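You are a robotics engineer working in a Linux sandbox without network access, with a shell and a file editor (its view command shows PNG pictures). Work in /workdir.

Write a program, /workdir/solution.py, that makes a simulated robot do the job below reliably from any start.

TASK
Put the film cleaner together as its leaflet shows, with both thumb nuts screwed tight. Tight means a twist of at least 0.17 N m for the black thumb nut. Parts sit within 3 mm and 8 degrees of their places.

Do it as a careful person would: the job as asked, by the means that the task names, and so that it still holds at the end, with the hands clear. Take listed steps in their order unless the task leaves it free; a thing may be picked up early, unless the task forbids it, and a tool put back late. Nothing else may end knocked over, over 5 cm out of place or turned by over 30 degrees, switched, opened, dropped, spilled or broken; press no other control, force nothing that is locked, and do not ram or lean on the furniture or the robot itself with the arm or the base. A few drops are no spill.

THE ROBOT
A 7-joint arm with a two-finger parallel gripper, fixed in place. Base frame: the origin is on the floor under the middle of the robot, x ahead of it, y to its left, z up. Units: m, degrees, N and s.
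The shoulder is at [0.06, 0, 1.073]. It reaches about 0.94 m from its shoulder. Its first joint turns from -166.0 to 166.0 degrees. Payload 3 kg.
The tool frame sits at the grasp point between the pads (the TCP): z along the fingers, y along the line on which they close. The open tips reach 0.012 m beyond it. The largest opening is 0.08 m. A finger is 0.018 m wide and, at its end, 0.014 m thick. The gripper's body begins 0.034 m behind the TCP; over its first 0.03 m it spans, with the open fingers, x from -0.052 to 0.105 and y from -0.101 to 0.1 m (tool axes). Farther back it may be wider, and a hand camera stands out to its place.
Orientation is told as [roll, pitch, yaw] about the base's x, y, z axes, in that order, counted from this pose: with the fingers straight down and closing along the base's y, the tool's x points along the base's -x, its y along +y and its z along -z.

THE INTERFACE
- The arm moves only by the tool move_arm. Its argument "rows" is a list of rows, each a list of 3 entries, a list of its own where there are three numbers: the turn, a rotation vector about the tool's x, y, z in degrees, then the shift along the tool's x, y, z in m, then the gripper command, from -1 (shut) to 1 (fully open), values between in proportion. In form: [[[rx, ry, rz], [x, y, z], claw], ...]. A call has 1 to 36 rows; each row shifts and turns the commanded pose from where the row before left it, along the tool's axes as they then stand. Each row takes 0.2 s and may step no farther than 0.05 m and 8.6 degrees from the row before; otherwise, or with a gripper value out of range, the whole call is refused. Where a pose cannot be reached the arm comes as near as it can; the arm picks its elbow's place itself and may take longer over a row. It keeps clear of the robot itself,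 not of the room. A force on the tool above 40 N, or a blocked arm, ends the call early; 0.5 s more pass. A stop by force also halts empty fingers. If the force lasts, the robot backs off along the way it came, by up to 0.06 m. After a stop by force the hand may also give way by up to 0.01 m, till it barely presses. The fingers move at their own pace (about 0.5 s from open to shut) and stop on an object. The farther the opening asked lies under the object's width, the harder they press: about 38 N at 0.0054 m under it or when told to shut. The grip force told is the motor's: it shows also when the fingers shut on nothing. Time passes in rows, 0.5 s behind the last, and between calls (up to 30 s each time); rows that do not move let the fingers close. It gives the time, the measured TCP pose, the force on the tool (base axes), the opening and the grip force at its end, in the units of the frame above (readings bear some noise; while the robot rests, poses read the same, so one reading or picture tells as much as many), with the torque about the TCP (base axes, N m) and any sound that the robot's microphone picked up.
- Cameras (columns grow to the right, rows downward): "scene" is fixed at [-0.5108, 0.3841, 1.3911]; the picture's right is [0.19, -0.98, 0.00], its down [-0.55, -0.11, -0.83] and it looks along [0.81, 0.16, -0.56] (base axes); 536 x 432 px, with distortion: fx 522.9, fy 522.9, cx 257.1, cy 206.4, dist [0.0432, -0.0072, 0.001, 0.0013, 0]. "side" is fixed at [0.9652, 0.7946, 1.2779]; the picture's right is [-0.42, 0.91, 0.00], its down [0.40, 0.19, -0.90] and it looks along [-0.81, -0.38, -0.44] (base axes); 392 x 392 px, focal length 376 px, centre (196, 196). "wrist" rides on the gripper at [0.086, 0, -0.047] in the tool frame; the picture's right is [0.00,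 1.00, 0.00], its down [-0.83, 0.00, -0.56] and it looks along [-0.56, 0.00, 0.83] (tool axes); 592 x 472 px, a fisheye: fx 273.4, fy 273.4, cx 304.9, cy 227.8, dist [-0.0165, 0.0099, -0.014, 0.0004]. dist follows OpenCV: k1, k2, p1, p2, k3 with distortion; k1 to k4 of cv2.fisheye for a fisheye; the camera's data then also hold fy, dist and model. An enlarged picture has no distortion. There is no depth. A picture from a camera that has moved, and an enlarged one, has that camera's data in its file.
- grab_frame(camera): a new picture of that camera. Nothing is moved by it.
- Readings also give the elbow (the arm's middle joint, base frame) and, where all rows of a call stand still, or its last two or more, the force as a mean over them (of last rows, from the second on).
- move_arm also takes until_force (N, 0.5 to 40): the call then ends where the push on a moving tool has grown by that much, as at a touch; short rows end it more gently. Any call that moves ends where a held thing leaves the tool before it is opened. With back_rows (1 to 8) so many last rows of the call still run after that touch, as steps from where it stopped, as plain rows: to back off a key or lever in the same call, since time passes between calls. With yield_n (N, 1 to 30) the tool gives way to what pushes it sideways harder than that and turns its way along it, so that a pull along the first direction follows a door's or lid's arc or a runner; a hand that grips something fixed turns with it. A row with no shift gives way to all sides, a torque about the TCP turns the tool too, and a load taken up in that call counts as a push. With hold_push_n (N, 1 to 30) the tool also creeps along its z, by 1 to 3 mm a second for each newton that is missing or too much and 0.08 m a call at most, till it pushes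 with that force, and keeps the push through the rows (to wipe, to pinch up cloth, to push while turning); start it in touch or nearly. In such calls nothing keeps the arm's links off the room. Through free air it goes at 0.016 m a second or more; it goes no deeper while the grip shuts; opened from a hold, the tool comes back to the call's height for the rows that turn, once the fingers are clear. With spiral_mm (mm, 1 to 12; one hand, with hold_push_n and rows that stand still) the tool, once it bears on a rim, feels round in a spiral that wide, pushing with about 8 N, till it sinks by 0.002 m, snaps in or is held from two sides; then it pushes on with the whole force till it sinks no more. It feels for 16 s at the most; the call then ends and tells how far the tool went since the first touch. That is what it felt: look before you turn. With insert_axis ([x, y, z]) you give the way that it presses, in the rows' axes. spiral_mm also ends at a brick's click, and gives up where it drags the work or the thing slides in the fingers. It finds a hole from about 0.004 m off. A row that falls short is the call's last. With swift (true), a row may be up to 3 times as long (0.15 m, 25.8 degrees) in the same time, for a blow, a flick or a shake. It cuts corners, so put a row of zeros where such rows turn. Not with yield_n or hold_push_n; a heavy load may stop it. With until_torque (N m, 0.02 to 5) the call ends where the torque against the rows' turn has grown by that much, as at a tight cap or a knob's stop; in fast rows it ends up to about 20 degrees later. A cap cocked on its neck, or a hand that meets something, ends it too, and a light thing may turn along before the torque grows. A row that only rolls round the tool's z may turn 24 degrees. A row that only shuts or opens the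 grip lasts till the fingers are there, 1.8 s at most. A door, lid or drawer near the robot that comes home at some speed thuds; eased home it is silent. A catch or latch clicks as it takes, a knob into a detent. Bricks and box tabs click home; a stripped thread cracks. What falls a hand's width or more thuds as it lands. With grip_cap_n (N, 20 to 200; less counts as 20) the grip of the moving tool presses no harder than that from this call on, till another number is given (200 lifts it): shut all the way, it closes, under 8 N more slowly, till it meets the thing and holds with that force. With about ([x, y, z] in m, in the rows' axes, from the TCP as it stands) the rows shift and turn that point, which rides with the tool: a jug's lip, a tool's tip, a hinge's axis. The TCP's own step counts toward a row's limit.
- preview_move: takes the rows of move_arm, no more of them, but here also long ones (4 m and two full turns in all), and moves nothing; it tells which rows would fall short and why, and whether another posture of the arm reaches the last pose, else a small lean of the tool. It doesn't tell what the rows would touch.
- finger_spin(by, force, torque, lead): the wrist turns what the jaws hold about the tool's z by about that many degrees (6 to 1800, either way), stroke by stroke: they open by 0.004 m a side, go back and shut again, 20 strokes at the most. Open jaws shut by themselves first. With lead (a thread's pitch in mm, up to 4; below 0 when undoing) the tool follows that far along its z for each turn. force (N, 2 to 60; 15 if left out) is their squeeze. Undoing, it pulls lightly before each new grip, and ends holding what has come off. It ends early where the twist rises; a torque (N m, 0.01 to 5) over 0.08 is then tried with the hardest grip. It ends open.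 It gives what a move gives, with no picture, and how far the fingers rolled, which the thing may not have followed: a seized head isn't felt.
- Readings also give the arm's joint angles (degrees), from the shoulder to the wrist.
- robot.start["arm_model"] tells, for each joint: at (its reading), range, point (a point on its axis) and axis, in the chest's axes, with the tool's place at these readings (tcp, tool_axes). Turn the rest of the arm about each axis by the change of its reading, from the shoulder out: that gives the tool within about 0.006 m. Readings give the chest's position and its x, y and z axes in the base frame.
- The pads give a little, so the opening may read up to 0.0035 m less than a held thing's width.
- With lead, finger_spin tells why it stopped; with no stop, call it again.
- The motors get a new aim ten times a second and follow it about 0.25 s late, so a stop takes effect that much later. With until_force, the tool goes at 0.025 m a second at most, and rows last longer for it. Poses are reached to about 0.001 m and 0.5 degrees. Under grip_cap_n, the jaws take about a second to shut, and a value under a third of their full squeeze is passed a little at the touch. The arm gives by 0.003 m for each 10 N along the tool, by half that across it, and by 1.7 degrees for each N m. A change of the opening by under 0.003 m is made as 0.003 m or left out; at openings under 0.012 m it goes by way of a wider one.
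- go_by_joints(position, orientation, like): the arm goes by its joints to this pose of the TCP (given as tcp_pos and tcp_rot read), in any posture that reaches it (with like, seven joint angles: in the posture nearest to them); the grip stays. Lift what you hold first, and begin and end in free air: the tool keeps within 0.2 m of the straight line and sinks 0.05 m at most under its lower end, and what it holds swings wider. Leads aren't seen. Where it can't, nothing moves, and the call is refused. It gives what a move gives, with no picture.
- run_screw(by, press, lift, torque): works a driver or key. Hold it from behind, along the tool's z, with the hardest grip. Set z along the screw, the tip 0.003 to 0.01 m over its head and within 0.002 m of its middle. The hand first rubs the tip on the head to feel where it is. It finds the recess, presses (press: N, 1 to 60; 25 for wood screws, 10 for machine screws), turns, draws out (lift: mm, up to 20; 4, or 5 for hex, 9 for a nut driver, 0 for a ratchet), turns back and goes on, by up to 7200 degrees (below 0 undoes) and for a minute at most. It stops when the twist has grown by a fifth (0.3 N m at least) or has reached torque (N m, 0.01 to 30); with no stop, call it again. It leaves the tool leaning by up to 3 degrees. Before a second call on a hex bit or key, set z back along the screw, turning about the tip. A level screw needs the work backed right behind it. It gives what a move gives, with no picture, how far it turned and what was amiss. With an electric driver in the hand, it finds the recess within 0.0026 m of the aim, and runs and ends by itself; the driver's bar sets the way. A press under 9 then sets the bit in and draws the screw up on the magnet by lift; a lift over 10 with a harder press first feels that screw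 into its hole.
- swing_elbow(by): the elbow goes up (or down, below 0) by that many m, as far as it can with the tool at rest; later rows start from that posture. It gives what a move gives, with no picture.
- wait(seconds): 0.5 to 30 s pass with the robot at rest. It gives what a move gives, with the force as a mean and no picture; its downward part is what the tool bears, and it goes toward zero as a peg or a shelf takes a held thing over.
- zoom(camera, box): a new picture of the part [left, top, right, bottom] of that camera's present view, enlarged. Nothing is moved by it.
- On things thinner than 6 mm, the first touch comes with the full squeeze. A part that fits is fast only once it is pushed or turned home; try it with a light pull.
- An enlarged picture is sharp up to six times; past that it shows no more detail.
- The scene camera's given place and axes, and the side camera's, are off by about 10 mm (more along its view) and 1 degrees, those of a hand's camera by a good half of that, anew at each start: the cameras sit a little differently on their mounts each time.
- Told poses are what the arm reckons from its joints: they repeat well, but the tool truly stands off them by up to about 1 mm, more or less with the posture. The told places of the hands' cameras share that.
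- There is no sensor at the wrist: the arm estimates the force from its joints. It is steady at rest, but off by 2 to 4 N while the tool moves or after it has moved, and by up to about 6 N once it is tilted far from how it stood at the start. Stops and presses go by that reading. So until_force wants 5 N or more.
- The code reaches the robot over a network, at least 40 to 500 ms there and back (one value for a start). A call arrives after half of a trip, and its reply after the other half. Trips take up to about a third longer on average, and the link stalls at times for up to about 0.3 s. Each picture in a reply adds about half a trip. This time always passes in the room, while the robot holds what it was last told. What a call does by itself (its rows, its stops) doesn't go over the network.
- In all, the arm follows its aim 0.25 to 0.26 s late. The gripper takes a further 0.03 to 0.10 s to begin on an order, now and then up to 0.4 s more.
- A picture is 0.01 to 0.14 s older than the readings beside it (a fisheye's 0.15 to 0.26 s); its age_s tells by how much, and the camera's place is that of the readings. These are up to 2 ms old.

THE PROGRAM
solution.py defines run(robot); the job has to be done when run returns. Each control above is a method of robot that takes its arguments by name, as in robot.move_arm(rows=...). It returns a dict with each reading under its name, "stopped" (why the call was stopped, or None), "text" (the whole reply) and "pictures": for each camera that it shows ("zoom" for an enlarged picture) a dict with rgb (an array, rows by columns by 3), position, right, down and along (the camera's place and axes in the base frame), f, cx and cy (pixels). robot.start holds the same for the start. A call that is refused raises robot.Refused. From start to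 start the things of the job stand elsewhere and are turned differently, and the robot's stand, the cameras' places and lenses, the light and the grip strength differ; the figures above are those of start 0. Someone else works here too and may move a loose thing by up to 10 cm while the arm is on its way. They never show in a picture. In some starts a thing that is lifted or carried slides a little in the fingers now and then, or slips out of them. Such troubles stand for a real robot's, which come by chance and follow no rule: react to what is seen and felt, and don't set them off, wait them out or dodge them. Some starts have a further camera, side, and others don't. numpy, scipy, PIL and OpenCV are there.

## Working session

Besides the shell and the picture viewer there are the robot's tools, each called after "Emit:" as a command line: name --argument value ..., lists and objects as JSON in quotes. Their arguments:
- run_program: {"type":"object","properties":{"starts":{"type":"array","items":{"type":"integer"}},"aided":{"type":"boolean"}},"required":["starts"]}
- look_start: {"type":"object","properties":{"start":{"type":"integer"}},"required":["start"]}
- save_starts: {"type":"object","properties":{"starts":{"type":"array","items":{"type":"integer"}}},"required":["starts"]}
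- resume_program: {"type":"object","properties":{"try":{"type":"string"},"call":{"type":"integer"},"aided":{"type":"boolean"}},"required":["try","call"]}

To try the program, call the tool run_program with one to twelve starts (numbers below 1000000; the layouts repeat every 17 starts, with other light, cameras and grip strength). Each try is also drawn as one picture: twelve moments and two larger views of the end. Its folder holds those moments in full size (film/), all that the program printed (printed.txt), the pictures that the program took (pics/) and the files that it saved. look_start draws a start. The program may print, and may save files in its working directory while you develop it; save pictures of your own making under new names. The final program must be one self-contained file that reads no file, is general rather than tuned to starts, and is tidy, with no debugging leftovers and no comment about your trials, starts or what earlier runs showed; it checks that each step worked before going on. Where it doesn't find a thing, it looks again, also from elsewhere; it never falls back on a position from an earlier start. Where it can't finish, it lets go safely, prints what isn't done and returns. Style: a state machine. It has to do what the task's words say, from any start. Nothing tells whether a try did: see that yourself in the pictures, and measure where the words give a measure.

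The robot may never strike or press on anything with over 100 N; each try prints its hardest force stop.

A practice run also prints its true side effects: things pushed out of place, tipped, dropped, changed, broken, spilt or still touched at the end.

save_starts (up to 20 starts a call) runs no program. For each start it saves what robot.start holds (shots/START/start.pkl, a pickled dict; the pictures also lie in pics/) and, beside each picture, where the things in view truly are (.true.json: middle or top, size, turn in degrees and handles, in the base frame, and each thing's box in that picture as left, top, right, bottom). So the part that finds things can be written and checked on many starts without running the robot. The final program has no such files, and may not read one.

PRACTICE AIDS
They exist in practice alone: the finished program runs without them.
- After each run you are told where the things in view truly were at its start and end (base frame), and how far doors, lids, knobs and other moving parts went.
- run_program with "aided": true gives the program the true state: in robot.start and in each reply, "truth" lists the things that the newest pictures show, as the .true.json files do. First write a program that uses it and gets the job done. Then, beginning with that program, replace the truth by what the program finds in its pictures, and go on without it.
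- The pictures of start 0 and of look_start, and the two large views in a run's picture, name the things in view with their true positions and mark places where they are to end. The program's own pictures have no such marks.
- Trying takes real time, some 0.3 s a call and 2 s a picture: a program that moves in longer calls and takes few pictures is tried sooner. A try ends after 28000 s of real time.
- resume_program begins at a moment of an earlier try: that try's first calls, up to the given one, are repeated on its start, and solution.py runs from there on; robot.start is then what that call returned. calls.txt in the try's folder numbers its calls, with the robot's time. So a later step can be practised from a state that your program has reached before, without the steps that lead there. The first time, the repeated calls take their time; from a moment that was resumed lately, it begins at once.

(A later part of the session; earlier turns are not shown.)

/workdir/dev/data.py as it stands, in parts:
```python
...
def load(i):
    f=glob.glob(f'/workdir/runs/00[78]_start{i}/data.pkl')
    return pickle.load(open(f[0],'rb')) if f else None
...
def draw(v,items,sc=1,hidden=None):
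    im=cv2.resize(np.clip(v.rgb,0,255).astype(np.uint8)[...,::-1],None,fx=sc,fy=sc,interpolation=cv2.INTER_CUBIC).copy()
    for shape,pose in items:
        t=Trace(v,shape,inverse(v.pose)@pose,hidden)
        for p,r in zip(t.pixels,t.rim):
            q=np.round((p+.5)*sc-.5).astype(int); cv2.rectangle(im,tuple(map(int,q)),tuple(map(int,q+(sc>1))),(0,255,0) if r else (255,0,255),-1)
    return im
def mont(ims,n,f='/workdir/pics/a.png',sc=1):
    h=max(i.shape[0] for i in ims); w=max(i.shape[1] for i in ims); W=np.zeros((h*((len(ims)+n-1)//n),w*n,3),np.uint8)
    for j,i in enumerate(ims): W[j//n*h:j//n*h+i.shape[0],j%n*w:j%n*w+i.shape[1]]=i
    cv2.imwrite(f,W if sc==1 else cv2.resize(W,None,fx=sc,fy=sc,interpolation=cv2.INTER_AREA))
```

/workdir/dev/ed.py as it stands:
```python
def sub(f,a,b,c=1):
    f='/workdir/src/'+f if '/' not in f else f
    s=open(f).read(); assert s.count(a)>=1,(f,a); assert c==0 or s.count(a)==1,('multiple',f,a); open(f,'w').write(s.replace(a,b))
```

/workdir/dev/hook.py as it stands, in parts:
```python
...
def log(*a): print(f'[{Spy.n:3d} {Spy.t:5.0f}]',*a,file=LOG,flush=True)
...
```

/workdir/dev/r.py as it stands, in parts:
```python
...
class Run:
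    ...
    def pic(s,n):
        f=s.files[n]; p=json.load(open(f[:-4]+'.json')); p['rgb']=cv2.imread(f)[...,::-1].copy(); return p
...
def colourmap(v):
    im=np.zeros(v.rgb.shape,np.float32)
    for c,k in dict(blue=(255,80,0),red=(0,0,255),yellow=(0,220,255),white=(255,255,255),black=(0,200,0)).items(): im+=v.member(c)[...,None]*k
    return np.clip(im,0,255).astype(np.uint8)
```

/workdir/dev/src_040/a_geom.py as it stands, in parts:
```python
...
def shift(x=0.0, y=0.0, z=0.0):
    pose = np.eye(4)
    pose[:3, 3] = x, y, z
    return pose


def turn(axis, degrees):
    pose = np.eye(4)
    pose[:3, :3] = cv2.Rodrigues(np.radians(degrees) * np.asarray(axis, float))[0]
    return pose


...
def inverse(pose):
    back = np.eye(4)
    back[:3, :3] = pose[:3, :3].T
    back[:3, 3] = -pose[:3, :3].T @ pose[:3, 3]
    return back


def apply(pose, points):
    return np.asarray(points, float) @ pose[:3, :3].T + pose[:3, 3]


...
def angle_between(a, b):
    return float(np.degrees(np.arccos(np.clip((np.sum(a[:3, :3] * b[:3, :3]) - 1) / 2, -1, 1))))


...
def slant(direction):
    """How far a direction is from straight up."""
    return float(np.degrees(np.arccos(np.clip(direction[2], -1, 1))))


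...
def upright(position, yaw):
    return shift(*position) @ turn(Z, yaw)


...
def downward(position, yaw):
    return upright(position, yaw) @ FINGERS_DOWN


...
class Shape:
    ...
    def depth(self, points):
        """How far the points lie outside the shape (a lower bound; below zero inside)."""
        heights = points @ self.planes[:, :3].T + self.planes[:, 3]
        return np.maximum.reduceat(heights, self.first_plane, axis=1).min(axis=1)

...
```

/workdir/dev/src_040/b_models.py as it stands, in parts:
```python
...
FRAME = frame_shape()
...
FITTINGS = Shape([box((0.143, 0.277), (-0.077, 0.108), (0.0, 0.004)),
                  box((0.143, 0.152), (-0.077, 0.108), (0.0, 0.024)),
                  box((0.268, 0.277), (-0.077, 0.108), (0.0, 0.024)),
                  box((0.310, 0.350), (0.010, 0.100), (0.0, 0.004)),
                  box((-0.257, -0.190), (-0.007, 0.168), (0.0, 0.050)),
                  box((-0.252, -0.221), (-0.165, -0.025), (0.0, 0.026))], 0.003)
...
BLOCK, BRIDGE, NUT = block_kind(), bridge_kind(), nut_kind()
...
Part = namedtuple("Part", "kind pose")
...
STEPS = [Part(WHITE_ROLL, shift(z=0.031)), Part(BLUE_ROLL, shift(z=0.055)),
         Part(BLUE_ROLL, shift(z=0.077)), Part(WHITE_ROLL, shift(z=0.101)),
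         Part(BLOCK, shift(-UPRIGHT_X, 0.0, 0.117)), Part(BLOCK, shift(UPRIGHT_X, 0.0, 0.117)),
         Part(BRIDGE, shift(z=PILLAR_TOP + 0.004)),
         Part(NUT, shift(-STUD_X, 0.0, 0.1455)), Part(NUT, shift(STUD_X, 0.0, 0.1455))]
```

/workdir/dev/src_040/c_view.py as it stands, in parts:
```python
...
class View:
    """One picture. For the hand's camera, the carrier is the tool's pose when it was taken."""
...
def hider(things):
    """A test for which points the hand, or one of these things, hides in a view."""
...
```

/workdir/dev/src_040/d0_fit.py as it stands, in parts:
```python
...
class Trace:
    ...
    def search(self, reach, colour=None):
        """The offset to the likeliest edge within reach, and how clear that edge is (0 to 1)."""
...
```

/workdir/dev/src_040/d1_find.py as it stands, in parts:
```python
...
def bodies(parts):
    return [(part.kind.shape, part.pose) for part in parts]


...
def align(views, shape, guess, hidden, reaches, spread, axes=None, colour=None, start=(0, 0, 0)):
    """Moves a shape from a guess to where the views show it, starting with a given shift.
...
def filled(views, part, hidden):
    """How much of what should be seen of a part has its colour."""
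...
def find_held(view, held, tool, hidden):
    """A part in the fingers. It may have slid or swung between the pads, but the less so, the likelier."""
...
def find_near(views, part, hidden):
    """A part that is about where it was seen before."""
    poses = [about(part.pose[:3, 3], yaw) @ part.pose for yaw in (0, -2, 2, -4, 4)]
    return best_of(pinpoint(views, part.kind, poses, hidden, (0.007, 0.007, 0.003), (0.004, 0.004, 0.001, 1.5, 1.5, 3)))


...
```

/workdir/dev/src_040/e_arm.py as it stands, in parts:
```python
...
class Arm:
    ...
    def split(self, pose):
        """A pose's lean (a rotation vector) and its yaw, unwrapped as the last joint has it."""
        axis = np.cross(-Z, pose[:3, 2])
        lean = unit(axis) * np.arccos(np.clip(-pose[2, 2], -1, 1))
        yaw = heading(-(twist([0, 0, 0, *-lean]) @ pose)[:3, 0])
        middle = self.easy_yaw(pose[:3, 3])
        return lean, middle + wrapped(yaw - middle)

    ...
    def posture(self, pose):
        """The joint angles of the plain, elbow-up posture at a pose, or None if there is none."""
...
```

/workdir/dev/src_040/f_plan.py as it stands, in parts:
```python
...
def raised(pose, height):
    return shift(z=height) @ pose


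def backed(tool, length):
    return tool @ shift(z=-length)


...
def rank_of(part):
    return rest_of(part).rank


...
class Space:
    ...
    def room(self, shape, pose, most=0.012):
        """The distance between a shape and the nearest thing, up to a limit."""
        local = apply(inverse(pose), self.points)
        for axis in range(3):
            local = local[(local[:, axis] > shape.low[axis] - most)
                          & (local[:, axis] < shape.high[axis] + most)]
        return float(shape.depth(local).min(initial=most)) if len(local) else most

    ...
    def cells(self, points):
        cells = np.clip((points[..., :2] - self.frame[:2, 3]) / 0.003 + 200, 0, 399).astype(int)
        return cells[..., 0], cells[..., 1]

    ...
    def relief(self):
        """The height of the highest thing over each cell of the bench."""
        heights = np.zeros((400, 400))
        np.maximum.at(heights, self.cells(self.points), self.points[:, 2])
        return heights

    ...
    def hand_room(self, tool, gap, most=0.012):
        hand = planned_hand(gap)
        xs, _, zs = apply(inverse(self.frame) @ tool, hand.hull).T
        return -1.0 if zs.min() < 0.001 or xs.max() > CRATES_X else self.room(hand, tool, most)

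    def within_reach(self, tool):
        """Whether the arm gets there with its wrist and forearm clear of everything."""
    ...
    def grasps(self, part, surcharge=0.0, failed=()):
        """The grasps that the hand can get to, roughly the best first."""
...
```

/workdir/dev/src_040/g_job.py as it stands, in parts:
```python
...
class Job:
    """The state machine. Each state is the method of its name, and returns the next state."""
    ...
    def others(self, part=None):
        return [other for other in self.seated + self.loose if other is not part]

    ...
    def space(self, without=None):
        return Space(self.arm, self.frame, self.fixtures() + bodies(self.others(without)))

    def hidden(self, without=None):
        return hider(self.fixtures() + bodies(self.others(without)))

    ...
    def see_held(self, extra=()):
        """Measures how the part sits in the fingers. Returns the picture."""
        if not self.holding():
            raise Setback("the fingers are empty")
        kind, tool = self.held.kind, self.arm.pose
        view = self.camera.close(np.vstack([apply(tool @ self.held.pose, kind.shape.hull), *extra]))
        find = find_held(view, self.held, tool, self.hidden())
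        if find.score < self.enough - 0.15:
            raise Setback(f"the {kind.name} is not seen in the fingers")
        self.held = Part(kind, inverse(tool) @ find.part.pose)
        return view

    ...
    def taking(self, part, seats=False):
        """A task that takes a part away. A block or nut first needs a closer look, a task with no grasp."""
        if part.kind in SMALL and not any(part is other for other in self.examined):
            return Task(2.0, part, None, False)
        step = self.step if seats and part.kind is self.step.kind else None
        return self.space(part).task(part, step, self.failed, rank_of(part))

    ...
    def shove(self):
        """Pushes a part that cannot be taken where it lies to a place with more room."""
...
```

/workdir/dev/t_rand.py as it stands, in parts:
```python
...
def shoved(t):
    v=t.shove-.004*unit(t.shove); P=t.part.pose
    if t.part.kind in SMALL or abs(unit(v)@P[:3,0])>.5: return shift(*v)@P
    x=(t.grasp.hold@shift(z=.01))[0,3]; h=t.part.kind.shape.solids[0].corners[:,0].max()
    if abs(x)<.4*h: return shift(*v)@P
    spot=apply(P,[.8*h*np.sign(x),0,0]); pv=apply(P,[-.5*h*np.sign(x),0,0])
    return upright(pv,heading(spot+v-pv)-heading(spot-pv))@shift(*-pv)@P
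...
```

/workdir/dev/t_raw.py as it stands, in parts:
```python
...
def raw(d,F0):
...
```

View /workdir/pics/a.png

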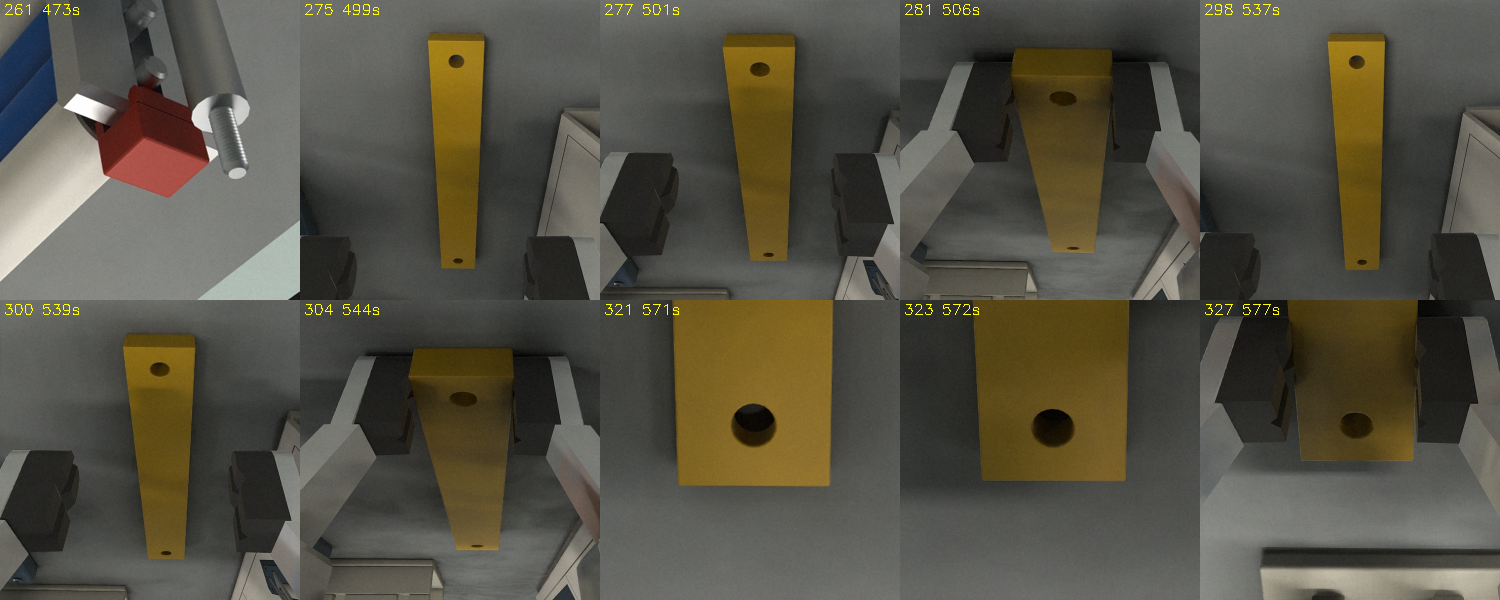

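```bash
cd /workdir; cat dev/hook.py; cat dev/t_held.py; python3 - <<'E'
import cv2,glob,numpy as np,os
d='runs/040_start406'
calls=[c for c in (l.split() for l in open(d+'/calls.txt')) if c[0].isdigit() and len(c)>3 and c[3] in('zoom','grab_frame')]
fs=[f for f in sorted(glob.glob(d+'/pics/*.png'),key=lambda f:int(os.path.basename(f).split('_')[0])) if not os.path.basename(f).startswith('000')]
F={int(c[0]):f for c,f in zip(calls,fs)}
im=cv2.imread(F[281])[...,::-1].astype(float); im=cv2.GaussianBlur(im,(0,0),2); L=np.log(im+8)
for y in range(110,490,40): print(y,(L[y,325,1]-L[y,325,2]).round(2),(L[y,325,0]-L[y,325,1]).round(2))
print('bench',(L[400,200,1]-L[400,200,2]).round(2))
E
```

```text
# development wrapper: logs states, fits and truth; exec'd by solution.py
import glob,pickle,time,os,json
for _f in sorted(glob.glob('/workdir/src/*.py')): exec(compile(open(_f).read(),_f,'exec'))
np.set_printoptions(precision=1,suppress=True,linewidth=200,floatmode='fixed')
NAME={'white adhesive roll':WHITE_ROLL,'blue tacky roll':BLUE_ROLL,'red pressure block':BLOCK,'yellow bridge':BRIDGE,'black thumb nut':NUT}
LOG=open('log.txt','w'); JL=open('joints.txt','w'); JOB=None; SNAP=[]
def log(*a): print(f'[{Spy.n:3d} {Spy.t:5.0f}]',*a,file=LOG,flush=True)
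class Spy:
    n=0; t=0; truth=None
    def __init__(s,r): s._r=r; s.start=r.start; s.Refused=r.Refused
    def __getattr__(s,name):
        def call(**k):
            r=getattr(s._r,name)(**k); Spy.n+=1; Spy.t=r.get('t',Spy.t)
            if 'joint angles' in r and name not in('zoom','grab_frame'): print(Spy.n,name,np.array(r['joint angles']),'elbow',np.array(r['elbow'])*1000,'tcp',np.array(r['tcp_pos'])*1000,np.array(r['tcp_rot']),file=JL,flush=True)
            if r.get('truth'): Spy.truth=r['truth']
            for p in (r.get('pictures') or {}).values(): p['n']=Spy.n
            if r.get('stopped') or r.get('sound') or name in('finger_spin','go_by_joints'): log('   >',name,{a:b for a,b in k.items() if a!='rows'},r.get('stopped'),r.get('sound'),r.get('fingers rolled',''),'F',r.get('wrist_force'),'gap',r.get('finger_gap'),'tcp',B(np.array(r['tcp_pos'])) if 'tcp_pos' in r else '')
            return r
        return call
def B(p): return apply(inverse(JOB.frame),p)*1000 if JOB.frame is not None else p
def P(T):
    T=inverse(JOB.frame)@T; return f'{T[:3,3]*1000} yaw {heading(T[:3,0]):.1f} xz {90-slant(T[:3,0]):.1f} tilt {slant(T[:3,2]):.1f}'
def T(T_):
    T_=inverse(JOB.frame)@T_; return f'{T_[:3,3]*1000} z{T_[:3,2]*100} cam {heading(T_[:3,0]):.0f}'
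def H(h): return f'{h[:3,3]*1000} rot {np.degrees(Rotation.from_matrix(h[:3,:3]).as_rotvec())}'
def tr(part):
    c=[t for t in Spy.truth or [] if NAME.get(t['name']) is part.kind]
    if not c: return ''
    t=min(c,key=lambda t:np.linalg.norm(np.array(t['centre'])-part.pose[:3,3]))
    return f"ERR {JOB.frame[:3,:3].T@(part.pose[:3,3]-t['centre'])*1000} dyaw {wrapped(heading(part.pose[:3,0])-t['yaw'],30 if part.kind is NUT else 180):.1f} ttilt {t['tilt']}"
_vi=View.__init__
def _v(s,picture,*a,**k): _vi(s,picture,*a,**k); s.n=picture.get('n',0)
View.__init__=_v
def snap(tag,views,parts,**k):
    SNAP.append(dict(tag=tag,n=Spy.n,views=[(v.n,v.gap) for v in views],parts=[(KINDS.index(p.kind),p.pose) for p in parts],frame=JOB.frame,leaflet=JOB.leaflet,
        mount=JOB.camera.mount,told=JOB.camera.told_mount,tint=JOB.camera.bench_tint,seated=len(JOB.seated),loose=[(KINDS.index(p.kind),p.pose) for p in JOB.loose],truth=Spy.truth,**k))
    pickle.dump(SNAP,open('snap.pkl','wb'))
def wrap(owner,name,after):
    f=owner[name] if isinstance(owner,dict) else getattr(owner,name)
    def g(*a,**k):
        t0=time.process_time(); r=f(*a,**k); after(r,time.process_time()-t0,*a,**k); return r
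    owner.__setitem__(name,g) if isinstance(owner,dict) else setattr(owner,name,g)
G=globals()
wrap(G,'spot_frame',lambda r,dt,*a:log(f'  spot {r[0]:.2f}',r[1][:2,3]*1000,round(heading(r[1][:3,0])),f'{dt:.1f}s'))
wrap(G,'find_leaflet',lambda r,dt,*a:log(f'  leaflet {r[1]:.2f}',P(r[0]),f'{dt:.1f}s'))
def _fp(r,dt,views,*a):
    log(f'  found {len(r)} in {len(views)} views {dt:.1f}s:',' | '.join(f'{p.kind.colour} {B(p.pose[:3,3]).round().astype(int)}' for p in r)); snap('survey',views,r)
wrap(G,'find_parts',_fp)
def _fl(r,dt,views,part,*a): log(f'  lie {r.score:.2f} rank {rank_of(r.part)}',P(r.part.pose),tr(r.part),f'{dt:.1f}s'); snap('lie',views,[r.part],guess=part.pose)
wrap(G,'find_lie',_fl)
wrap(Camera,'calibrate',lambda r,dt,s,*a:log(f'  calib {r[1]:.2f}',r[0][:3,3]*1000,f'{heading(r[0][:3,0]):.2f} mount',H(inverse(s.told_mount)@s.mount),'shoulder',apply(inverse(r[0]),s.arm.shoulder)*1000,f'{dt:.1f}s'))
def _al(r,dt,views,shape,guess,*a,**k):
    if shape is FRAME: log(f'  frame {r[1]:.2f}',H(inverse(guess)@r[0]))
wrap(G,'align',_al)
def _fh(r,dt,view,held,tool,hidden):
    b=held.pose; h=inverse(tool)@r.part.pose; snap('held',[view],[r.part],guess=tool@b,tool=tool)
    log(f'  held {r.score:.2f} moved',(h-b)[:3,3]*1000,'rot',b[:3,:3]@rotation_between(b,h),'gap',JOB.arm.gap,JOB.arm.reading['grip_force'],tr(r.part))
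wrap(G,'find_held',_fh)
def _fn(r,dt,views,part,hidden):
    snap('near',views,[r.part],guess=part.pose)
    log(f'  near {r.score:.2f} moved',JOB.frame[:3,:3].T@(r.part.pose-part.pose)[:3,3]*1000,f'{angle_between(r.part.pose,part.pose):.1f}',tr(r.part))
wrap(G,'find_near',_fn)
def _os(r,dt,s,views,step,before): log(f'  seat {step.kind.colour} {r[0].score:.2f} off',r[1]*1000,f'askew {r[2]:.1f}',tr(r[0].part)); snap('seat',views,[r[0].part])
wrap(Job,'off_seat',_os)
wrap(Job,'lower',lambda r,dt,s,goal,f:log(f'  lowered, {r*1000:.1f} above; err',s.frame[:3,:3].T@(s.arm.pose-goal)[:3,3]*1000,rotation_between(goal,s.arm.pose),'F',s.frame[:3,:3].T@s.arm.force,T(goal)))
wrap(Job,'tighten',lambda r,dt,s:log(f'  borne {s.borne:.2f}',np.array(ROLLED[-34:])*100))
ROLLED=[]
wrap(Arm,'roll',lambda r,dt,s,d,*a,**k:ROLLED.clear() if d<0 else ROLLED.append(r))
def state(name):
    f=getattr(Job,name)
    def g(s):
        log(name.upper(),len(s.seated)); t0=time.process_time()
        try: r=f(s)
        except Exception as e: log('  !!',repr(e)); raise
        if name=='plan' and r is State.APPROACH:
            t=s.task; log(f'  task {t.part.kind.colour} seats={t.seats} cost {t.cost:.1f} play {(t.grasp.gap-t.grasp.width)*1000:.0f} w {t.grasp.width*1000:.0f} hold',t.grasp.hold[:3,3]*1000,'tool',T(t.part.pose@t.grasp.hold),'' if t.shove is None else f'SHOVE {s.frame[:3,:3].T@t.shove*1000}',f'{time.process_time()-t0:.1f}s')
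        return r
    setattr(Job,name,g)
for _s in State:
    if _s is not State.END: state(_s.name.lower())
def run(robot):
    global JOB
    JOB=Job(Spy(robot)); JOB.run(); log('END cpu',round(time.process_time()))

_fc=Job.final_check
def _final(s):
    f=G['filled']; vals=[]
    G['filled']=lambda *a:(vals.append(f(*a)),vals[-1])[1]
    try: return _fc(s)
    finally: G['filled']=f; log('  final',np.array(vals)*10)
Job.final_check=_final
# held blocks: candidates with and without the spill term, against the true tilt
exec(open('/workdir/dev/r.py').read())
import sys
def spill(view,part,hidden):
    halo=grid(both(.016),both(.016),.0012,[0.0])@view.pose[:3,:3].T+part.pose[:3,3]
    far=3*halo-2*view.eye; back=inverse(part.pose)
    inside=part.kind.shape.hides(apply(back,view.eye),apply(back,far),0.0008)
    px=view.project(halo); val=view.lookup(view.member(part.kind.colour),px)*view.covers(px)
    return val[~inside].sum()/max(val.sum(),1)
for d in sorted(glob.glob('/workdir/runs/'+sys.argv[1])):
    R=Run(d)
    for e in R.snaps:
        if e['tag']!='held' or KINDS[e['parts'][0][0]] is not BLOCK: continue
        s=Snap(R,e); v=s.views[0]; hid=s.hidden(); tool=s.tool; held=Part(BLOCK,inverse(tool)@s.guess)
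        t=min([t for t in s.truth if 'block' in t['name']],key=lambda t:np.linalg.norm(t['centre']-s.guess[:3,3]),default=None)
        if t is None or np.linalg.norm(t['centre']-s.guess[:3,3])>.02: continue
        kind=BLOCK
        find,=pinpoint([v],kind,[tool@held.pose],hid,(0.003,0.0015,0.003),(0.0006,0.001,0.0006,1.5,2,1.5),tool)
        sw=pinpoint([v],kind,[tool@turn(Y,p)@held.pose for p in np.arange(-30,31,5)],hid,(0.010,0.0015,0.008),(0.003,0.001,0.003,1.5,2,1.5),tool,4)
        def desc(f): return f'{f.score:.2f} sp{spill(v,f.part,hid):.2f} dt{slant(f.part.pose[:3,2])-t["tilt"]:.0f} e{np.linalg.norm(f.part.pose[:3,3]-t["centre"])*1000:.1f}'
        ch=s.parts[0]; bad=abs(slant(ch.pose[:3,2])-t['tilt'])>5 or np.linalg.norm(ch.pose[:3,3]-t['centre'])>.004
        if bad or spill(v,ch,hid)>.04 or angle_between(ch.pose,s.guess)>4: print(d[-12:],s.n,'BAD' if bad else 'ok ',desc(find),'||',' | '.join(map(desc,sw)),flush=True)
110 1.22 0.22
150 0.95 0.22
190 1.31 0.27
230 0.69 0.2
270 0.67 0.18
310 0.57 0.17
350 0.64 0.18
390 0.59 0.18
430 0.52 0.16
470 0.51 0.16
bench 0.03
```

```bash
cd /workdir; cat dev/t_raw.py; cat dev/data.py; ls runs/040_start406/pics | head -30; cat runs/040_start406/pics/$(ls runs/040_start406/pics | grep zoom.json | head -1); ls shots
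```

```text
# rebuild calibration for a run without snaps
exec(open('/workdir/dev/r.py').read())
def raw(d,F0):
    R=Run.__new__(Run); R.dir=d
    calls=[c for c in (l.split() for l in open(d+'/calls.txt')) if c[0].isdigit() and len(c)>3 and c[3] in('zoom','grab_frame')]
    fs=[f for f in sorted(glob.glob(d+'/pics/*.png'),key=lambda f:int(os.path.basename(f).split('_')[0])) if not os.path.basename(f).startswith('000')]
    R.files={int(c[0]):f for c,f in zip(calls,fs)}; kind={int(c[0]):c[3] for c in calls}
    z=[n for n in R.files if kind[n]=='zoom'][3]; ns=[n for n in sorted(R.files) if n<=z][-9:]
    cam=Camera.__new__(Camera); cam.mount=cam.told_mount=Run('019_start4').snaps[0]['told']; cam.bench=None
    wides=[View(R.pic(n),cam,.08) for n in ns if kind[n]=='grab_frame']; closes=[View(R.pic(n),cam,.08) for n in ns[:-1] if kind[n]=='zoom']
    F,s=cam.calibrate(F0,wides,closes,View(R.pic(z),cam,.04)); cam.learn_bench(wides[0],F); print('calib',s,F[:3,3]*1000)
    return R,cam,F
import pickle,glob,sys,time
for _f in sorted(glob.glob('/workdir/src/*.py')): exec(compile(open(_f).read(),_f,'exec'))
np.set_printoptions(precision=4,suppress=True,linewidth=170)
def load(i):
    f=glob.glob(f'/workdir/runs/00[78]_start{i}/data.pkl')
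    return pickle.load(open(f[0],'rb')) if f else None
def campose(p):
    T=np.eye(4); T[:3]=np.c_[p['right'],p['down'],p['along'],p['position']]; T[:3,:3]=Rotation.from_matrix(T[:3,:3]).as_matrix(); return T
def toolpose(r):
    T=shift(*r['tcp_pos']); T[:3,:3]=Rotation.from_euler('xyz',r['tcp_rot'],degrees=True).as_matrix(); return T@FINGERS_DOWN
def draw(v,items,sc=1,hidden=None):
    im=cv2.resize(np.clip(v.rgb,0,255).astype(np.uint8)[...,::-1],None,fx=sc,fy=sc,interpolation=cv2.INTER_CUBIC).copy()
    for shape,pose in items:
        t=Trace(v,shape,inverse(v.pose)@pose,hidden)
        for p,r in zip(t.pixels,t.rim):
            q=np.round((p+.5)*sc-.5).astype(int); cv2.rectangle(im,tuple(map(int,q)),tuple(map(int,q+(sc>1))),(0,255,0) if r else (255,0,255),-1)
    return im
def mont(ims,n,f='/workdir/pics/a.png',sc=1):
    h=max(i.shape[0] for i in ims); w=max(i.shape[1] for i in ims); W=np.zeros((h*((len(ims)+n-1)//n),w*n,3),np.uint8)
    for j,i in enumerate(ims): W[j//n*h:j//n*h+i.shape[0],j%n*w:j%n*w+i.shape[1]]=i
    cv2.imwrite(f,W if sc==1 else cv2.resize(W,None,fx=sc,fy=sc,interpolation=cv2.INTER_AREA))
000_scene.json
000_scene.png
000_side.json
000_side.png
000_wrist.json
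000_wrist.png
002_scene.json
002_scene.png
003_wrist.json
003_wrist.png
004_side.json
004_side.png
008_wrist.json
008_wrist.png
010_wrist.json
010_wrist.png
013_wrist.json
013_wrist.png
014_zoom.json
014_zoom.png
016_wrist.json
016_wrist.png
017_zoom.json
017_zoom.png
020_wrist.json
020_wrist.png
021_zoom.json
021_zoom.png
023_zoom.json
023_zoom.png
{"position": [0.1951, 0.5565, 1.0082], "right": [-0.0013, -1.0, 0.0039], "down": [-0.8288, 0.0032, 0.5595], "along": [-0.5595, -0.0026, -0.8288], "f": 344.5, "cx": 296.9, "cy": 394.6, "age_s": 0.181}0
1
10
100
101
102
103
104
105
106
107
108
109
11
110
111
112
113
114
115
116
117
118
119
12
13
14
15
16
2
3
4
5
6
7
8
9
```

```bash
cd /workdir; export OMP_NUM_THREADS=1; cat > dev/t_406.py <<'E'
exec(open('/workdir/dev/t_raw.py').read())
R,cam,F=raw('/workdir/runs/040_start406',upright([.1,.56,.74],0))
part=Part(BRIDGE,upright([.057,.702,.744],1.0))
hid=hider([(FRAME,F),(FITTINGS,F)])
ims=[]
for ns,n in (((275,277),281),((298,300),304)):
    vs=[View(R.pic(k),cam,.042) for k in ns]
    f=find_near(vs,part,hid); print('near',f.score,f.part.pose[:3,3]*1000)
    v=View(R.pic(n),cam,.0245); tool=v.carrier
    held=Part(BRIDGE,inverse(tool)@f.part.pose); print('hold',inverse(held.pose)[:3,3]*1000,slant(-tool[:3,2]))
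    g=find_held(v,held,tool,hid)
    pose,sup,det=align([v],BRIDGE.shape,g.part.pose,hid,(.001,.0007),(.0006,.001,.0006,1.5,2,1.5),tool,'yellow')
    print('held',g.score,'sup',sup,'det',det,'filled',filled([v],g.part,hid),(g.part.pose-f.part.pose)[:3,3]*1000,angle_between(g.part.pose,f.part.pose))
    ims.append(draw(v,[(BRIDGE.shape,g.part.pose)],1,hid)); part=f.part
ims.append(colourmap(v))
mont(ims,3,sc=.8)
E
python3 dev/t_406.py
```

```text
calib 0.8887814574580568 [101.3 559.8 739.5]
near 0.9252387172563493 [ 58.6 701.5 743.4]
hold [-92.6   1.6  12.3] 0.39126070654402995
held 0.0 sup 0.0 det 0.0 filled 0.0 [-0.0 -0.0  0.0] 2.9575586669421963e-06
near 0.9868578446051722 [ 59.0 701.8 743.2]
hold [-91.6   0.8  10.4] 0.054822800015047746
held 0.0 sup 0.0 det 0.0 filled 0.0 [-0.0  0.0  0.0] 2.4148365394514667e-06
```

View /workdir/pics/a.png

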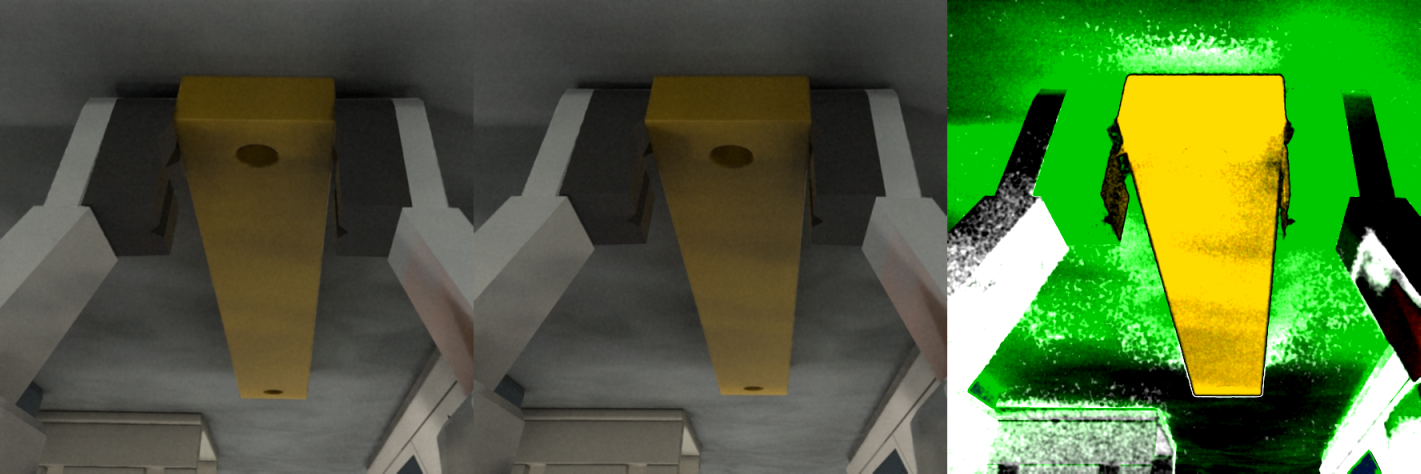

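```bash
cd /workdir; export OMP_NUM_THREADS=1; sed -i 's/hid=hider(\[(FRAME,F),(FITTINGS,F)\])/hid=hider([(FRAME,F)])/' dev/t_406.py; python3 dev/t_406.py
```

```text
calib 0.8887814574580568 [101.3 559.8 739.5]
near 0.9252387172563493 [ 58.6 701.5 743.4]
hold [-92.6   1.6  12.3] 0.39126070654402995
held 0.9999999999805236 sup 0.9999999999928347 det 0.9999999999619822 filled 0.943323 [-0.1  0.8  0.6] 0.46400729513890887
near 0.9868578446051722 [ 59.0 701.8 743.2]
hold [-91.6   0.8  10.4] 0.054822800015047746
held 0.9944732621745888 sup 0.9999999999926522 det 0.9578976029202273 filled 0.8964943 [0.0 0.5 0.9] 0.3903053797083219
```

```bash
cd /workdir; export OMP_NUM_THREADS=1; python3 - <<'E'
exec(open('dev/ed.py').read())
sub('src/g_job.py',"find = find_held(view, self.held, tool, self.hidden())","find = find_held(view, self.held, tool, hider([(FRAME, self.frame)] + bodies(self.others())))")
E
cat dev/t_job.py | head -30
cat > dev/t_map.py <<'E'
# where near the frame can a dropped nut / block be got out?  t_map.py nut|block LAYOUT
import sys; A=sys.argv[1:]; sys.argv=sys.argv[:1]
exec(open('/workdir/dev/t_rand.py').read())
def setup(i,n):
    F,parts,leaf=_d['world'](i)
    class Rb: start=load(i)['start']
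    j=Job(Rb); F=F.copy(); F[2,3]=.74; j.frame,j.leaflet=F,leaf@shift(y=-.002); j.leaflet[2,3]=.74
    j.seated=[Part(st.kind,F@st.pose) for st in STEPS[:n]]; j.loose=[]
    return j
def lay(j,k,x,y,rng):
    sp=j.space(); F=j.frame
    for _ in range(6):
        rest=k.rests[rng.integers(len(k.rests)) if k is not NUT else rng.integers(4)].pose
        T=upright(apply(F,[x,y,0]),rng.uniform(0,360))@rest; T[2,3]=.74-apply(T,k.shape.corners)[:,2].min()
        if abs(x)<.101 and abs(y)<.035: T[2,3]+=.0101
        if .143<x<.277 and -.077<y<.108: T[2,3]+=.0041
        if sp.room(k.shape,raised(T,.001))>0.0002 and sp.relief[sp.cells(T[:3,3])]<T[2,3] and FRAME.depth(apply(inverse(F),T[None,:3,3]))[0]>0: return Part(k,T)
def judge(j,p):
    j.loose=[p]; j.examined=[p]
    if j.taking(p,True): return '.'
    t=j.space(p).shove(p,j.space(p),np.random.default_rng(0))
    if t is None: return 'X'
    end=Part(p.kind,shoved(t))
    return 's' if next(j.space(p).grasps(end),None) else '?'
if A:
    k,n={'nut':(NUT,8),'block':(BLOCK,5)}[A[0]]; j=setup(int(A[1]),n); t0=time.time(); tot=''
    xs=np.arange(-.177,.18,.0118)
    for y in np.arange(.064,-.065,-.0107):
        row=''
        for x in xs:
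            j.loose=[]; p=lay(j,k,x,y,np.random.default_rng(int(abs(x*1e4+7*y*1e5+1e5))))
            row+=judge(j,p) if p else ' '
        print(f'{y*1000:4.0f}',row,f'{time.time()-t0:.0f}s',flush=True); tot+=row
    print({c:tot.count(c) for c in '.s?X'})
E
(timeout 560 python3 dev/t_map.py nut 0 > /tmp/map_nut.txt 2>&1 &) ; timeout 560 python3 dev/t_map.py block 0 > /tmp/map_block.txt 2>&1; sleep 5; cat /tmp/map_nut.txt /tmp/map_block.txt
```

```text
# offline Job built from a snap
exec(open('/workdir/dev/r.py').read())
def job(s,start):
    class Rb: pass
    Rb.start=pickle.load(open(f'/workdir/shots/{start}/start.pkl','rb'))
    j=Job(Rb); j.frame,j.leaflet,j.seated=s.frame,s.leaflet,list(s.seated)
    j.loose=[settled(p,s.frame[2,3]) for p in s.parts]
    j.loose=[Part(p.kind,upright([*p.pose[:2,3],s.frame[2,3]+(.012 if p.kind is BLOCK else .0075)],heading(p.pose[:3,0]))) if p.kind in SMALL else p for p in j.loose]
    j.examined=list(j.loose); return j
def show(j,t):
    F=inverse(j.frame); T=F@t.part.pose@t.grasp.hold
    return f'{t.part.kind.colour} {apply(F,t.part.pose[:3,3])*1000} seats={t.seats} cost {t.cost:.1f} hold {t.grasp.hold[:3,3]*1000} tool {T[:3,3]*1000} z{T[:3,2]*100} cam {heading(T[:3,0]):.0f}'+(f' SHOVE {F[:3,:3]@t.shove*1000}' if t.shove is not None else '')
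  64 XXXXXXXXXXXXXXXXXXXXXXXXXXX     24s
  53 XXXXXXXXXXXXXXXXXXXXXXXXXXX     46s
  43 XXXXXXXXXXXXXXXXXXXXXXXXXXX XXX 69s
  32 XXXXXXX         X X  X XXXX XXX 83s
  21 XXXXXXX         X X     XXX     91s
  10 XXXXXXX                 XXX     101s
  -0 XXXXXXX                 XXX     110s
 -11 XXXXXXX                 XXX XXX 122s
 -22 XXXXXXX     X X         XXX XXX 134s
 -32 XXXXXXXX X  X X         XXXX    145s
  64 XXXXXXXXXXXXXXXXXXXXXXXXXXX     16s
  53 XXXXXXXXXXXXXXXXXXXXXXXXXXX     30s
  43 XXXXXXXXXXXXXXXXXXXXXXXXXXX XXX 47s
  32 XXXXXXX         X X  X XXXX XXX 57s
  21 XXXXXXX         X X     XXX     64s
  10 XXXXXXX                 XXX     69s
  -0 XXXXXXX                 XXX     75s
 -11 XXXXXXX                 XXX XXX 82s
 -22 XXXXXXX     X X         XXX XXX 90s
 -32 XXXXXXXX X  X X         XXXX    98s
 -43 XXXXXXXXXXXXXXXXXXXXXXXXXXXX    114s
 -54 XXXXXXXXXXXXXXXXXXXXXXXXXXX X   129s
 -64 XXXXXXXXXXXXXXXXXXXXXXXXXXX     141s
{'.': 0, 's': 0, '?': 0, 'X': 259}
```

```bash
cd /workdir; export OMP_NUM_THREADS=1; pkill -f t_map; cat > /tmp/q.py <<'E'
exec(open('/workdir/dev/t_map.py').read())
j=setup(0,8); print(j.frame[:3,3]*1000, j.arm.shoulder*1000)
p=lay(j,NUT,0.0,-.1,np.random.default_rng(1)); print(p.pose[:3,3]*1000, rank_of(p)); j.loose=[p]; j.examined=[p]
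sp=j.space(p); print(next(sp.grasps(p),None) is not None, j.taking(p,True))
print(j.leaflet[:3,3]*1000, apply(inverse(j.frame),j.leaflet[:3,3])*1000)
E
python3 /tmp/q.py; cat dev/w.py; python3 dev/t_rand.py 0:3
```

```text
[ 98. 561. 740.] [  60.    0. 1073.]
[ 98. 461.   8.] 3
False None
[134. 782. 740.] [ 36. 221.   0.]
# offline world: stored surveys with the new View/Camera
exec(open('/workdir/dev/data.py').read())
import json
TM,CAL,SEG=pickle.load(open('/workdir/dev/cal3.pkl','rb'))
NAME={'white adhesive roll':WHITE_ROLL,'blue tacky roll':BLUE_ROLL,'red pressure block':BLOCK,'yellow bridge':BRIDGE,'black thumb nut':NUT}
def truth(i):
    T={}
    for f in glob.glob(f'/workdir/shots/{i}/pics/*.true.json'):
        for t in json.load(open(f))['things']: T[(t['name'],tuple(t['centre']))]=t
    for e in load(i)['D']:
        for t in e['truth'] or []: T[(t['name'],tuple(t['centre']))]=t
    return list(T.values())
def world(i):
    F=CAL[i][1]; parts=[]; leaf=None
    for t in truth(i):
        if t['name'] in NAME: parts.append(Part(NAME[t['name']],upright(t['centre'],t['yaw'])))
        if t['name']=='film cleaner leaflet': leaf=upright(t['centre'],t['yaw'])@shift(0,-.0965,-.133)
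    return F,parts,leaf
class Cam:
    def __init__(s,i,D):
        s.told_mount=TM; s.mount=CAL[i][0].copy(); F=CAL[i][1]
        s.bench=apply(F,corners(np.arange(-.18,.40,.005),np.arange(-.2,.2,.005),[0.]))
        v=View(D['s0']['pic'],s,.08); uv=v.project(s.bench); L=np.log(v.lookup(v.rgb,uv[v.covers(uv)])+8)
        s.bench_tint=np.median(L-L.mean(1,keepdims=True),0)
def views(i):
    D={e['tag']:e for e in load(i)['D']}; c=Cam(i,D)
    return {t:View(e['pic'],c,e['gap']) for t,e in D.items()}
def colourmap(v):
    im=np.zeros(v.rgb.shape,np.float32)
    for c,k in dict(blue=(255,80,0),red=(0,0,255),yellow=(0,220,255),white=(255,255,255),black=(0,200,0)).items(): im+=v.member(c)[...,None]*k
    return np.clip(im,0,255).astype(np.uint8)
def desc(F,T):
    T=inverse(F)@T; return f'p={(T[:3,3]*1000).round()} z={T[:3,2].round(2)} cam={T[:3,0].round(2)}'
ok   0 L 14 step 5 red [-155. -125.   12.] yaw 10 tilt 180 ['movered'] 2s
ok   1 L 7 step 4 red [-11. 107.  12.] yaw -62 tilt 180 ['movered', 'movered'] 6s
ok   2 L 14 step 2 blue [ 131. -102.   11.] yaw 9 tilt 0 [] 2s
```

```bash
cd /workdir; export OMP_NUM_THREADS=1; sed -i 's/T\[2,3\]=.74-apply(T,k.shape.corners)\[:,2\].min()$/T[2,3]+=.74-apply(T,k.shape.corners)[:,2].min()/' dev/t_map.py
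(timeout 570 python3 dev/t_map.py nut 0 > /tmp/map_nut.txt 2>&1 &) ; timeout 570 python3 dev/t_map.py block 0 > /tmp/map_block.txt 2>&1; while pgrep -f t_map >/dev/null; do sleep 2; done; cat /tmp/map_nut.txt /tmp/map_block.txt
```

```text
  64 s.ssss..?..............s...  .. 91s
  53 .s..s?.X.......s...........  .. 146s
  43 X..?X?                   .?  .. 170s
  32 X....X XX  X.......X XX. ??  .. 210s
  21 .?sXX? XX   X.XXX.X   XX ??  .. 262s
  10 ?..XXX                   X.  .. 279s
  -0 s.sX.X                   XX  s. 304s
 -11 .s..XX                   X?  .. 329s
 -22 ....?X XX   XXXXXXXX  XX X?  .. 381s
 -32 ..?.s. XX  XXXXXXXXX X.. ..  .. 448s
 -43 ......                   ..  .. 459s
 -54 ...s............??.X..?.s.s  .. 515s
 -64 ............ss.............  .. 550s
{'.': 158, 's': 20, '?': 19, 'X': 60}
  64 ss.s.........s...........ss  .. 42s
  53 .ssss?.XX..??..s.....X...ss  .. 105s
  43 ?....?  .               ...  .. 118s
  32 .s..?? ..  XX?XX..XX XX. ?.  .. 159s
  21 .s.... XX       XX    X. ?.  .. 181s
  10 ..s?X.                   ??  .. 196s
  -0 ss....                   X.  .. 210s
 -11 .....X                   .?  .. 222s
 -22 s...?. .X  X          XX ?.  s. 251s
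 -32 .....? .XX XXXX.XX.. X.. ..  s. 296s
 -43 ...s..   .     .         ..  s. 313s
 -54 ............?...??.X..?....  .. 350s
 -64 ............ss...s........s  .. 389s
{'.': 169, 's': 27, '?': 21, 'X': 33}
```

```bash
cd /workdir; python3 - <<'E'
import glob,re
n=0;starts=0;carries=0
for f in sorted(glob.glob('runs/0[23]*/log.txt')):
    L=open(f).read().split('\n')
    if not any('CALIBRATE' in l for l in L): continue
    starts+=1; carries+=sum('] GRIP' in l for l in L)
    for i,l in enumerate(L):
        if 'left the tool' in l and '   >' in l:
            task=[m for m in L[:i] if '  task ' in m][-1].split()
            col=task[task.index('task')+1]
            st=[m for m in L[:i] if re.search(r'\] [A-Z_]+ \d',m)][-1].split(']')[1]
            tcp=re.search(r'tcp (\[.*\])',l).group(1)
            fo=[m for m in L[i:] if '  found ' in m][:1]; fb=[m for m in L[:i] if '  found ' in m][-1:]
            def P(s): return [tuple(map(int,x.split())) for x in re.findall(col+r' \[([^\]]*)\]',s)]
            new=[p for p in (P(fo[0]) if fo else []) if all(abs(p[0]-q[0])+abs(p[1]-q[1])>8 for q in P(fb[0]))]
            print(f[5:-8],col,st,re.sub(r'\.\d','',tcp),'->',new); n+=1
print(n,starts,carries)
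E
```

```text
023_start41 black  SEAT 8 [ 89  -2 184] -> [(80, 138, 7)]
023_start47 white  SEAT 0 [ 93 -81 141] -> [(100, -73, 13)]
023_start47 yellow  GRIP 6 [-117  104   34] -> []
027_start59 white  GRIP 0 [221  -9  50] -> []
027_start59 white  SEAT 0 [202  -8 190] -> []
027_start59 black  SEAT 7 [238 -17 190] -> [(394, 21, 8)]
027_start59 black  SEAT 7 [-77 -22 172] -> [(-39, -170, 7)]
027_start60 red  SEAT 4 [285 120 151] -> [(353, 127, 7)]
027_start60 red  SEAT 5 [175  45 190] -> [(126, 82, 11)]
027_start63 blue  GRIP 2 [336 -37  38] -> []
027_start63 white  SEAT 3 [109 122 142] -> [(100, 120, 13)]
027_start63 red  SEAT 4 [155  34 189] -> [(192, 111, 8)]
027_start65 white  SEAT 0 [ -9  56 139] -> [(-17, 50, 28)]
034_start104 black  SEAT 8 [102 -49 162] -> [(110, -76, 7)]
034_start114 yellow  SET_DOWN 6 [-100 -132  186] -> [(-30, -126, 7)]
034_start114 yellow  SEAT 6 [ -15 -125  111] -> []
034_start115 black  SET_DOWN 8 [ -29 -132   64] -> [(44, -100, 11)]
034_start119 blue  SET_DOWN 2 [-121   46  126] -> [(-59, 194, 11)]
034_start119 red  SEAT 4 [ -30 -134  121] -> [(-31, -114, 7)]
034_start119 red  SET_DOWN 5 [ -30 -107  110] -> [(-61, -72, 11)]
034_start119 black  SEAT 8 [103 -46 163] -> [(111, -62, 8)]
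034_start119 black  GRIP 8 [ -30 -131   39] -> []
034_start3 black  SEAT 8 [ -14 -115  153] -> []
037_start115 red  SEAT 4 [111 -73 157] -> [(106, -185, 7)]
037_start115 red  SET_DOWN 4 [346 210 190] -> []
037_start119 red  SEAT 4 [ 15 126 152] -> [(20, 139, 12)]
037_start205 white  GRIP 0 [ 89 125  41] -> []
037_start205 red  SEAT 5 [ 94  23 190] -> [(184, -7, 12)]
037_start205 red  SET_DOWN 5 [ -35 -128  109] -> [(-22, -63, 7)]
037_start205 red  SET_DOWN 5 [ -20 -130  110] -> [(-108, -141, 7)]
037_start211 blue  SEAT 1 [144  55 190] -> [(135, 87, 32)]
037_start213 red  SEAT 4 [ -4  20 158] -> [(5, 68, 7)]
039_start306 blue  SEAT 2 [  19 -130  150] -> []
039_start306 red  SEAT 4 [-31  15 160] -> [(18, 136, 7)]
039_start306 black  SEAT 8 [104 -49 162] -> [(112, -27, 7)]
039_start314 black  SEAT 7 [294 -20 189] -> [(334, -14, 11)]
039_start314 black  SET_DOWN 8 [ 90 -92 151] -> [(46, -52, 10)]
039_start314 black  SET_DOWN 8 [ 43 -54 149] -> [(43, -82, 7)]
039_start318 blue  SEAT 2 [191 -21 190] -> [(201, 62, 22)]
039_start318 red  SEAT 5 [218  33 190] -> [(248, 46, 13)]
039_start318 yellow  SET_DOWN 6 [-107  136  147] -> [(-49, 141, 4)]
039_start318 yellow  SET_DOWN 6 [ -99 -129   96] -> [(-32, -130, 4)]
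42 52 600
```

```bash
cd /workdir; export OMP_NUM_THREADS=1; cat > /tmp/q.py <<'E'
exec(open('/workdir/dev/t_map.py').read())
for lay_ in (0,1,2,9):
    j=setup(lay_,8); print('layout',lay_,apply(inverse(j.frame),j.arm.shoulder)*1000)
    for lean in (20,30,38,50,60):
      for yaw in (90,270):
        tool=j.frame@shift(0,-.032,.024)@turn(X,lean)@downward(np.zeros(3),yaw)
        sp=j.space(); print(lean,yaw,'cam y',(inverse(j.frame)@tool)[1,0].round(1),'room %.1f'%(sp.hand_room(tool,.03)*1000),j.arm.posture(tool),sp.within_reach(tool),sp.within_reach(backed(tool,.1)))
print(j.arm.limits)
E
python3 /tmp/q.py
```

```text
layout 0 [ -39. -561.  333.]
20 90 cam y -0.9 room -10.5 [ 81.  32.   4. 139.   2. -11.  -7.] True True
20 270 cam y 0.9 room -5.6 [  82.   32.    4.  139.    2.  -11. -187.] True True
30 90 cam y -0.9 room -0.8 [ 78.  36.   7. 142.   1. -28.  -9.] False True
30 270 cam y 0.9 room -8.9 [  78.   36.    7.  142.    1.  -28. -188.] False True
38 90 cam y -0.8 room 1.1 [ 76.  41.   9. 142.  -0. -40.  -9.] False False
38 270 cam y 0.8 room -13.0 [  76.   41.    9.  142.   -0.  -40. -189.] False False
50 90 cam y -0.6 room -1000.0 [ 73.  49.  10. 140.  -3. -58. -11.] False False
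50 270 cam y 0.6 room -5.8 [  73.   49.   10.  140.   -3.  -58. -191.] False False
60 90 cam y -0.5 room -1000.0 [ 72.  56.  10. 137.  -6. -71. -11.] False False
60 270 cam y 0.5 room -1000.0 [  73.   56.   10.  137.   -6.  -71. -191.] False False
layout 1 [-240. -461.  333.]
20 90 cam y -0.9 room -10.5 [ 31.  32.  28. 145.  15. -11. -52.] True True
20 270 cam y 0.9 room -5.6 [  31.   32.   28.  145.   15.  -11. -232.] False False
30 90 cam y -0.9 room -0.8 [ 13.  42.  42. 147.  13. -23. -61.] True True
30 270 cam y 0.9 room -8.9 [  13.   42.   42.  147.   13.  -23. -241.] False False
38 90 cam y -0.8 room 1.1 [  3.  52.  48. 148.   8. -31. -68.] False True
38 270 cam y 0.8 room -13.0 [   3.   52.   48.  148.    8.  -31. -248.] False False
50 90 cam y -0.6 room -1000.0 [-10.  69.  53. 148.  -2. -38. -79.] False False
50 270 cam y 0.6 room -5.8 [ -10.   69.   53.  148.   -2.  -38. -259.] False False
60 90 cam y -0.5 room -1000.0 [-20.  83.  53. 148. -12. -38. -87.] False False
60 270 cam y 0.5 room -1000.0 [ -20.   83.   53.  148.  -12.  -38. -267.] False False
layout 2 [-141. -519.  333.]
20 90 cam y -0.9 room -10.5 [-79.  32.  17. 143.   8. -13. -29.] True True
20 270 cam y 0.9 room -5.6 [ -79.   32.   17.  143.    8.  -12. -209.] False False
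30 90 cam y -0.9 room -0.8 [-91.  38.  27. 145.   5. -28. -34.] False True
30 270 cam y 0.9 room -8.9 [ -92.   38.   27.  145.    5.  -27. -214.] False False
38 90 cam y -0.8 room 1.1 [-99.  45.  32. 146.   1. -39. -37.] False False
38 270 cam y 0.8 room -13.0 [ -99.   45.   32.  146.    1.  -38. -217.] False False
50 90 cam y -0.6 room -1000.0 [-108.   57.   36.  145.   -8.  -52.  -44.] False False
50 270 cam y 0.6 room -5.8 [-109.   57.   37.  145.   -8.  -52. -224.] False False
60 90 cam y -0.5 room -1000.0 [-114.   67.   37.  143.  -19.  -60.  -48.] False False
60 270 cam y 0.5 room -1000.0 [-114.   67.   37.  143.  -19.  -60. -228.] False False
layout 9 [ 143. -517.  333.]
20 90 cam y -0.9 room -10.5 [ 79.  32. -17. 143.  -8. -13.  29.] True True
20 270 cam y 0.9 room -5.6 [  80.   32.  -17.  143.   -8.  -13. -151.] True True
30 90 cam y -0.9 room -0.8 [ 92.  38. -27. 145.  -5. -28.  34.] False True
30 270 cam y 0.9 room -8.9 [  92.   38.  -27.  145.   -5.  -28. -146.] False True
38 90 cam y -0.8 room 1.1 [ 99.  45. -32. 146.  -1. -39.  38.] False False
38 270 cam y 0.8 room -13.0 [ 100.   45.  -32.  146.   -1.  -39. -142.] False False
50 90 cam y -0.6 room -1000.0 [109.  57. -37. 145.   8. -52.  45.] False False
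50 270 cam y 0.6 room -5.8 [ 109.   58.  -37.  145.    9.  -52. -135.] False False
60 90 cam y -0.5 room -1000.0 [114.  68. -38. 143.  19. -60.  49.] False False
60 270 cam y 0.5 room -1000.0 [ 115.   68.  -38.  143.   20.  -60. -131.] False False
[[-164.  164.]
 [ -99.   99.]
 [-164.  164.]
 [   6.  174.]
 [-164.  164.]
 [ -33.  179.]
 [-209.  119.]]
```

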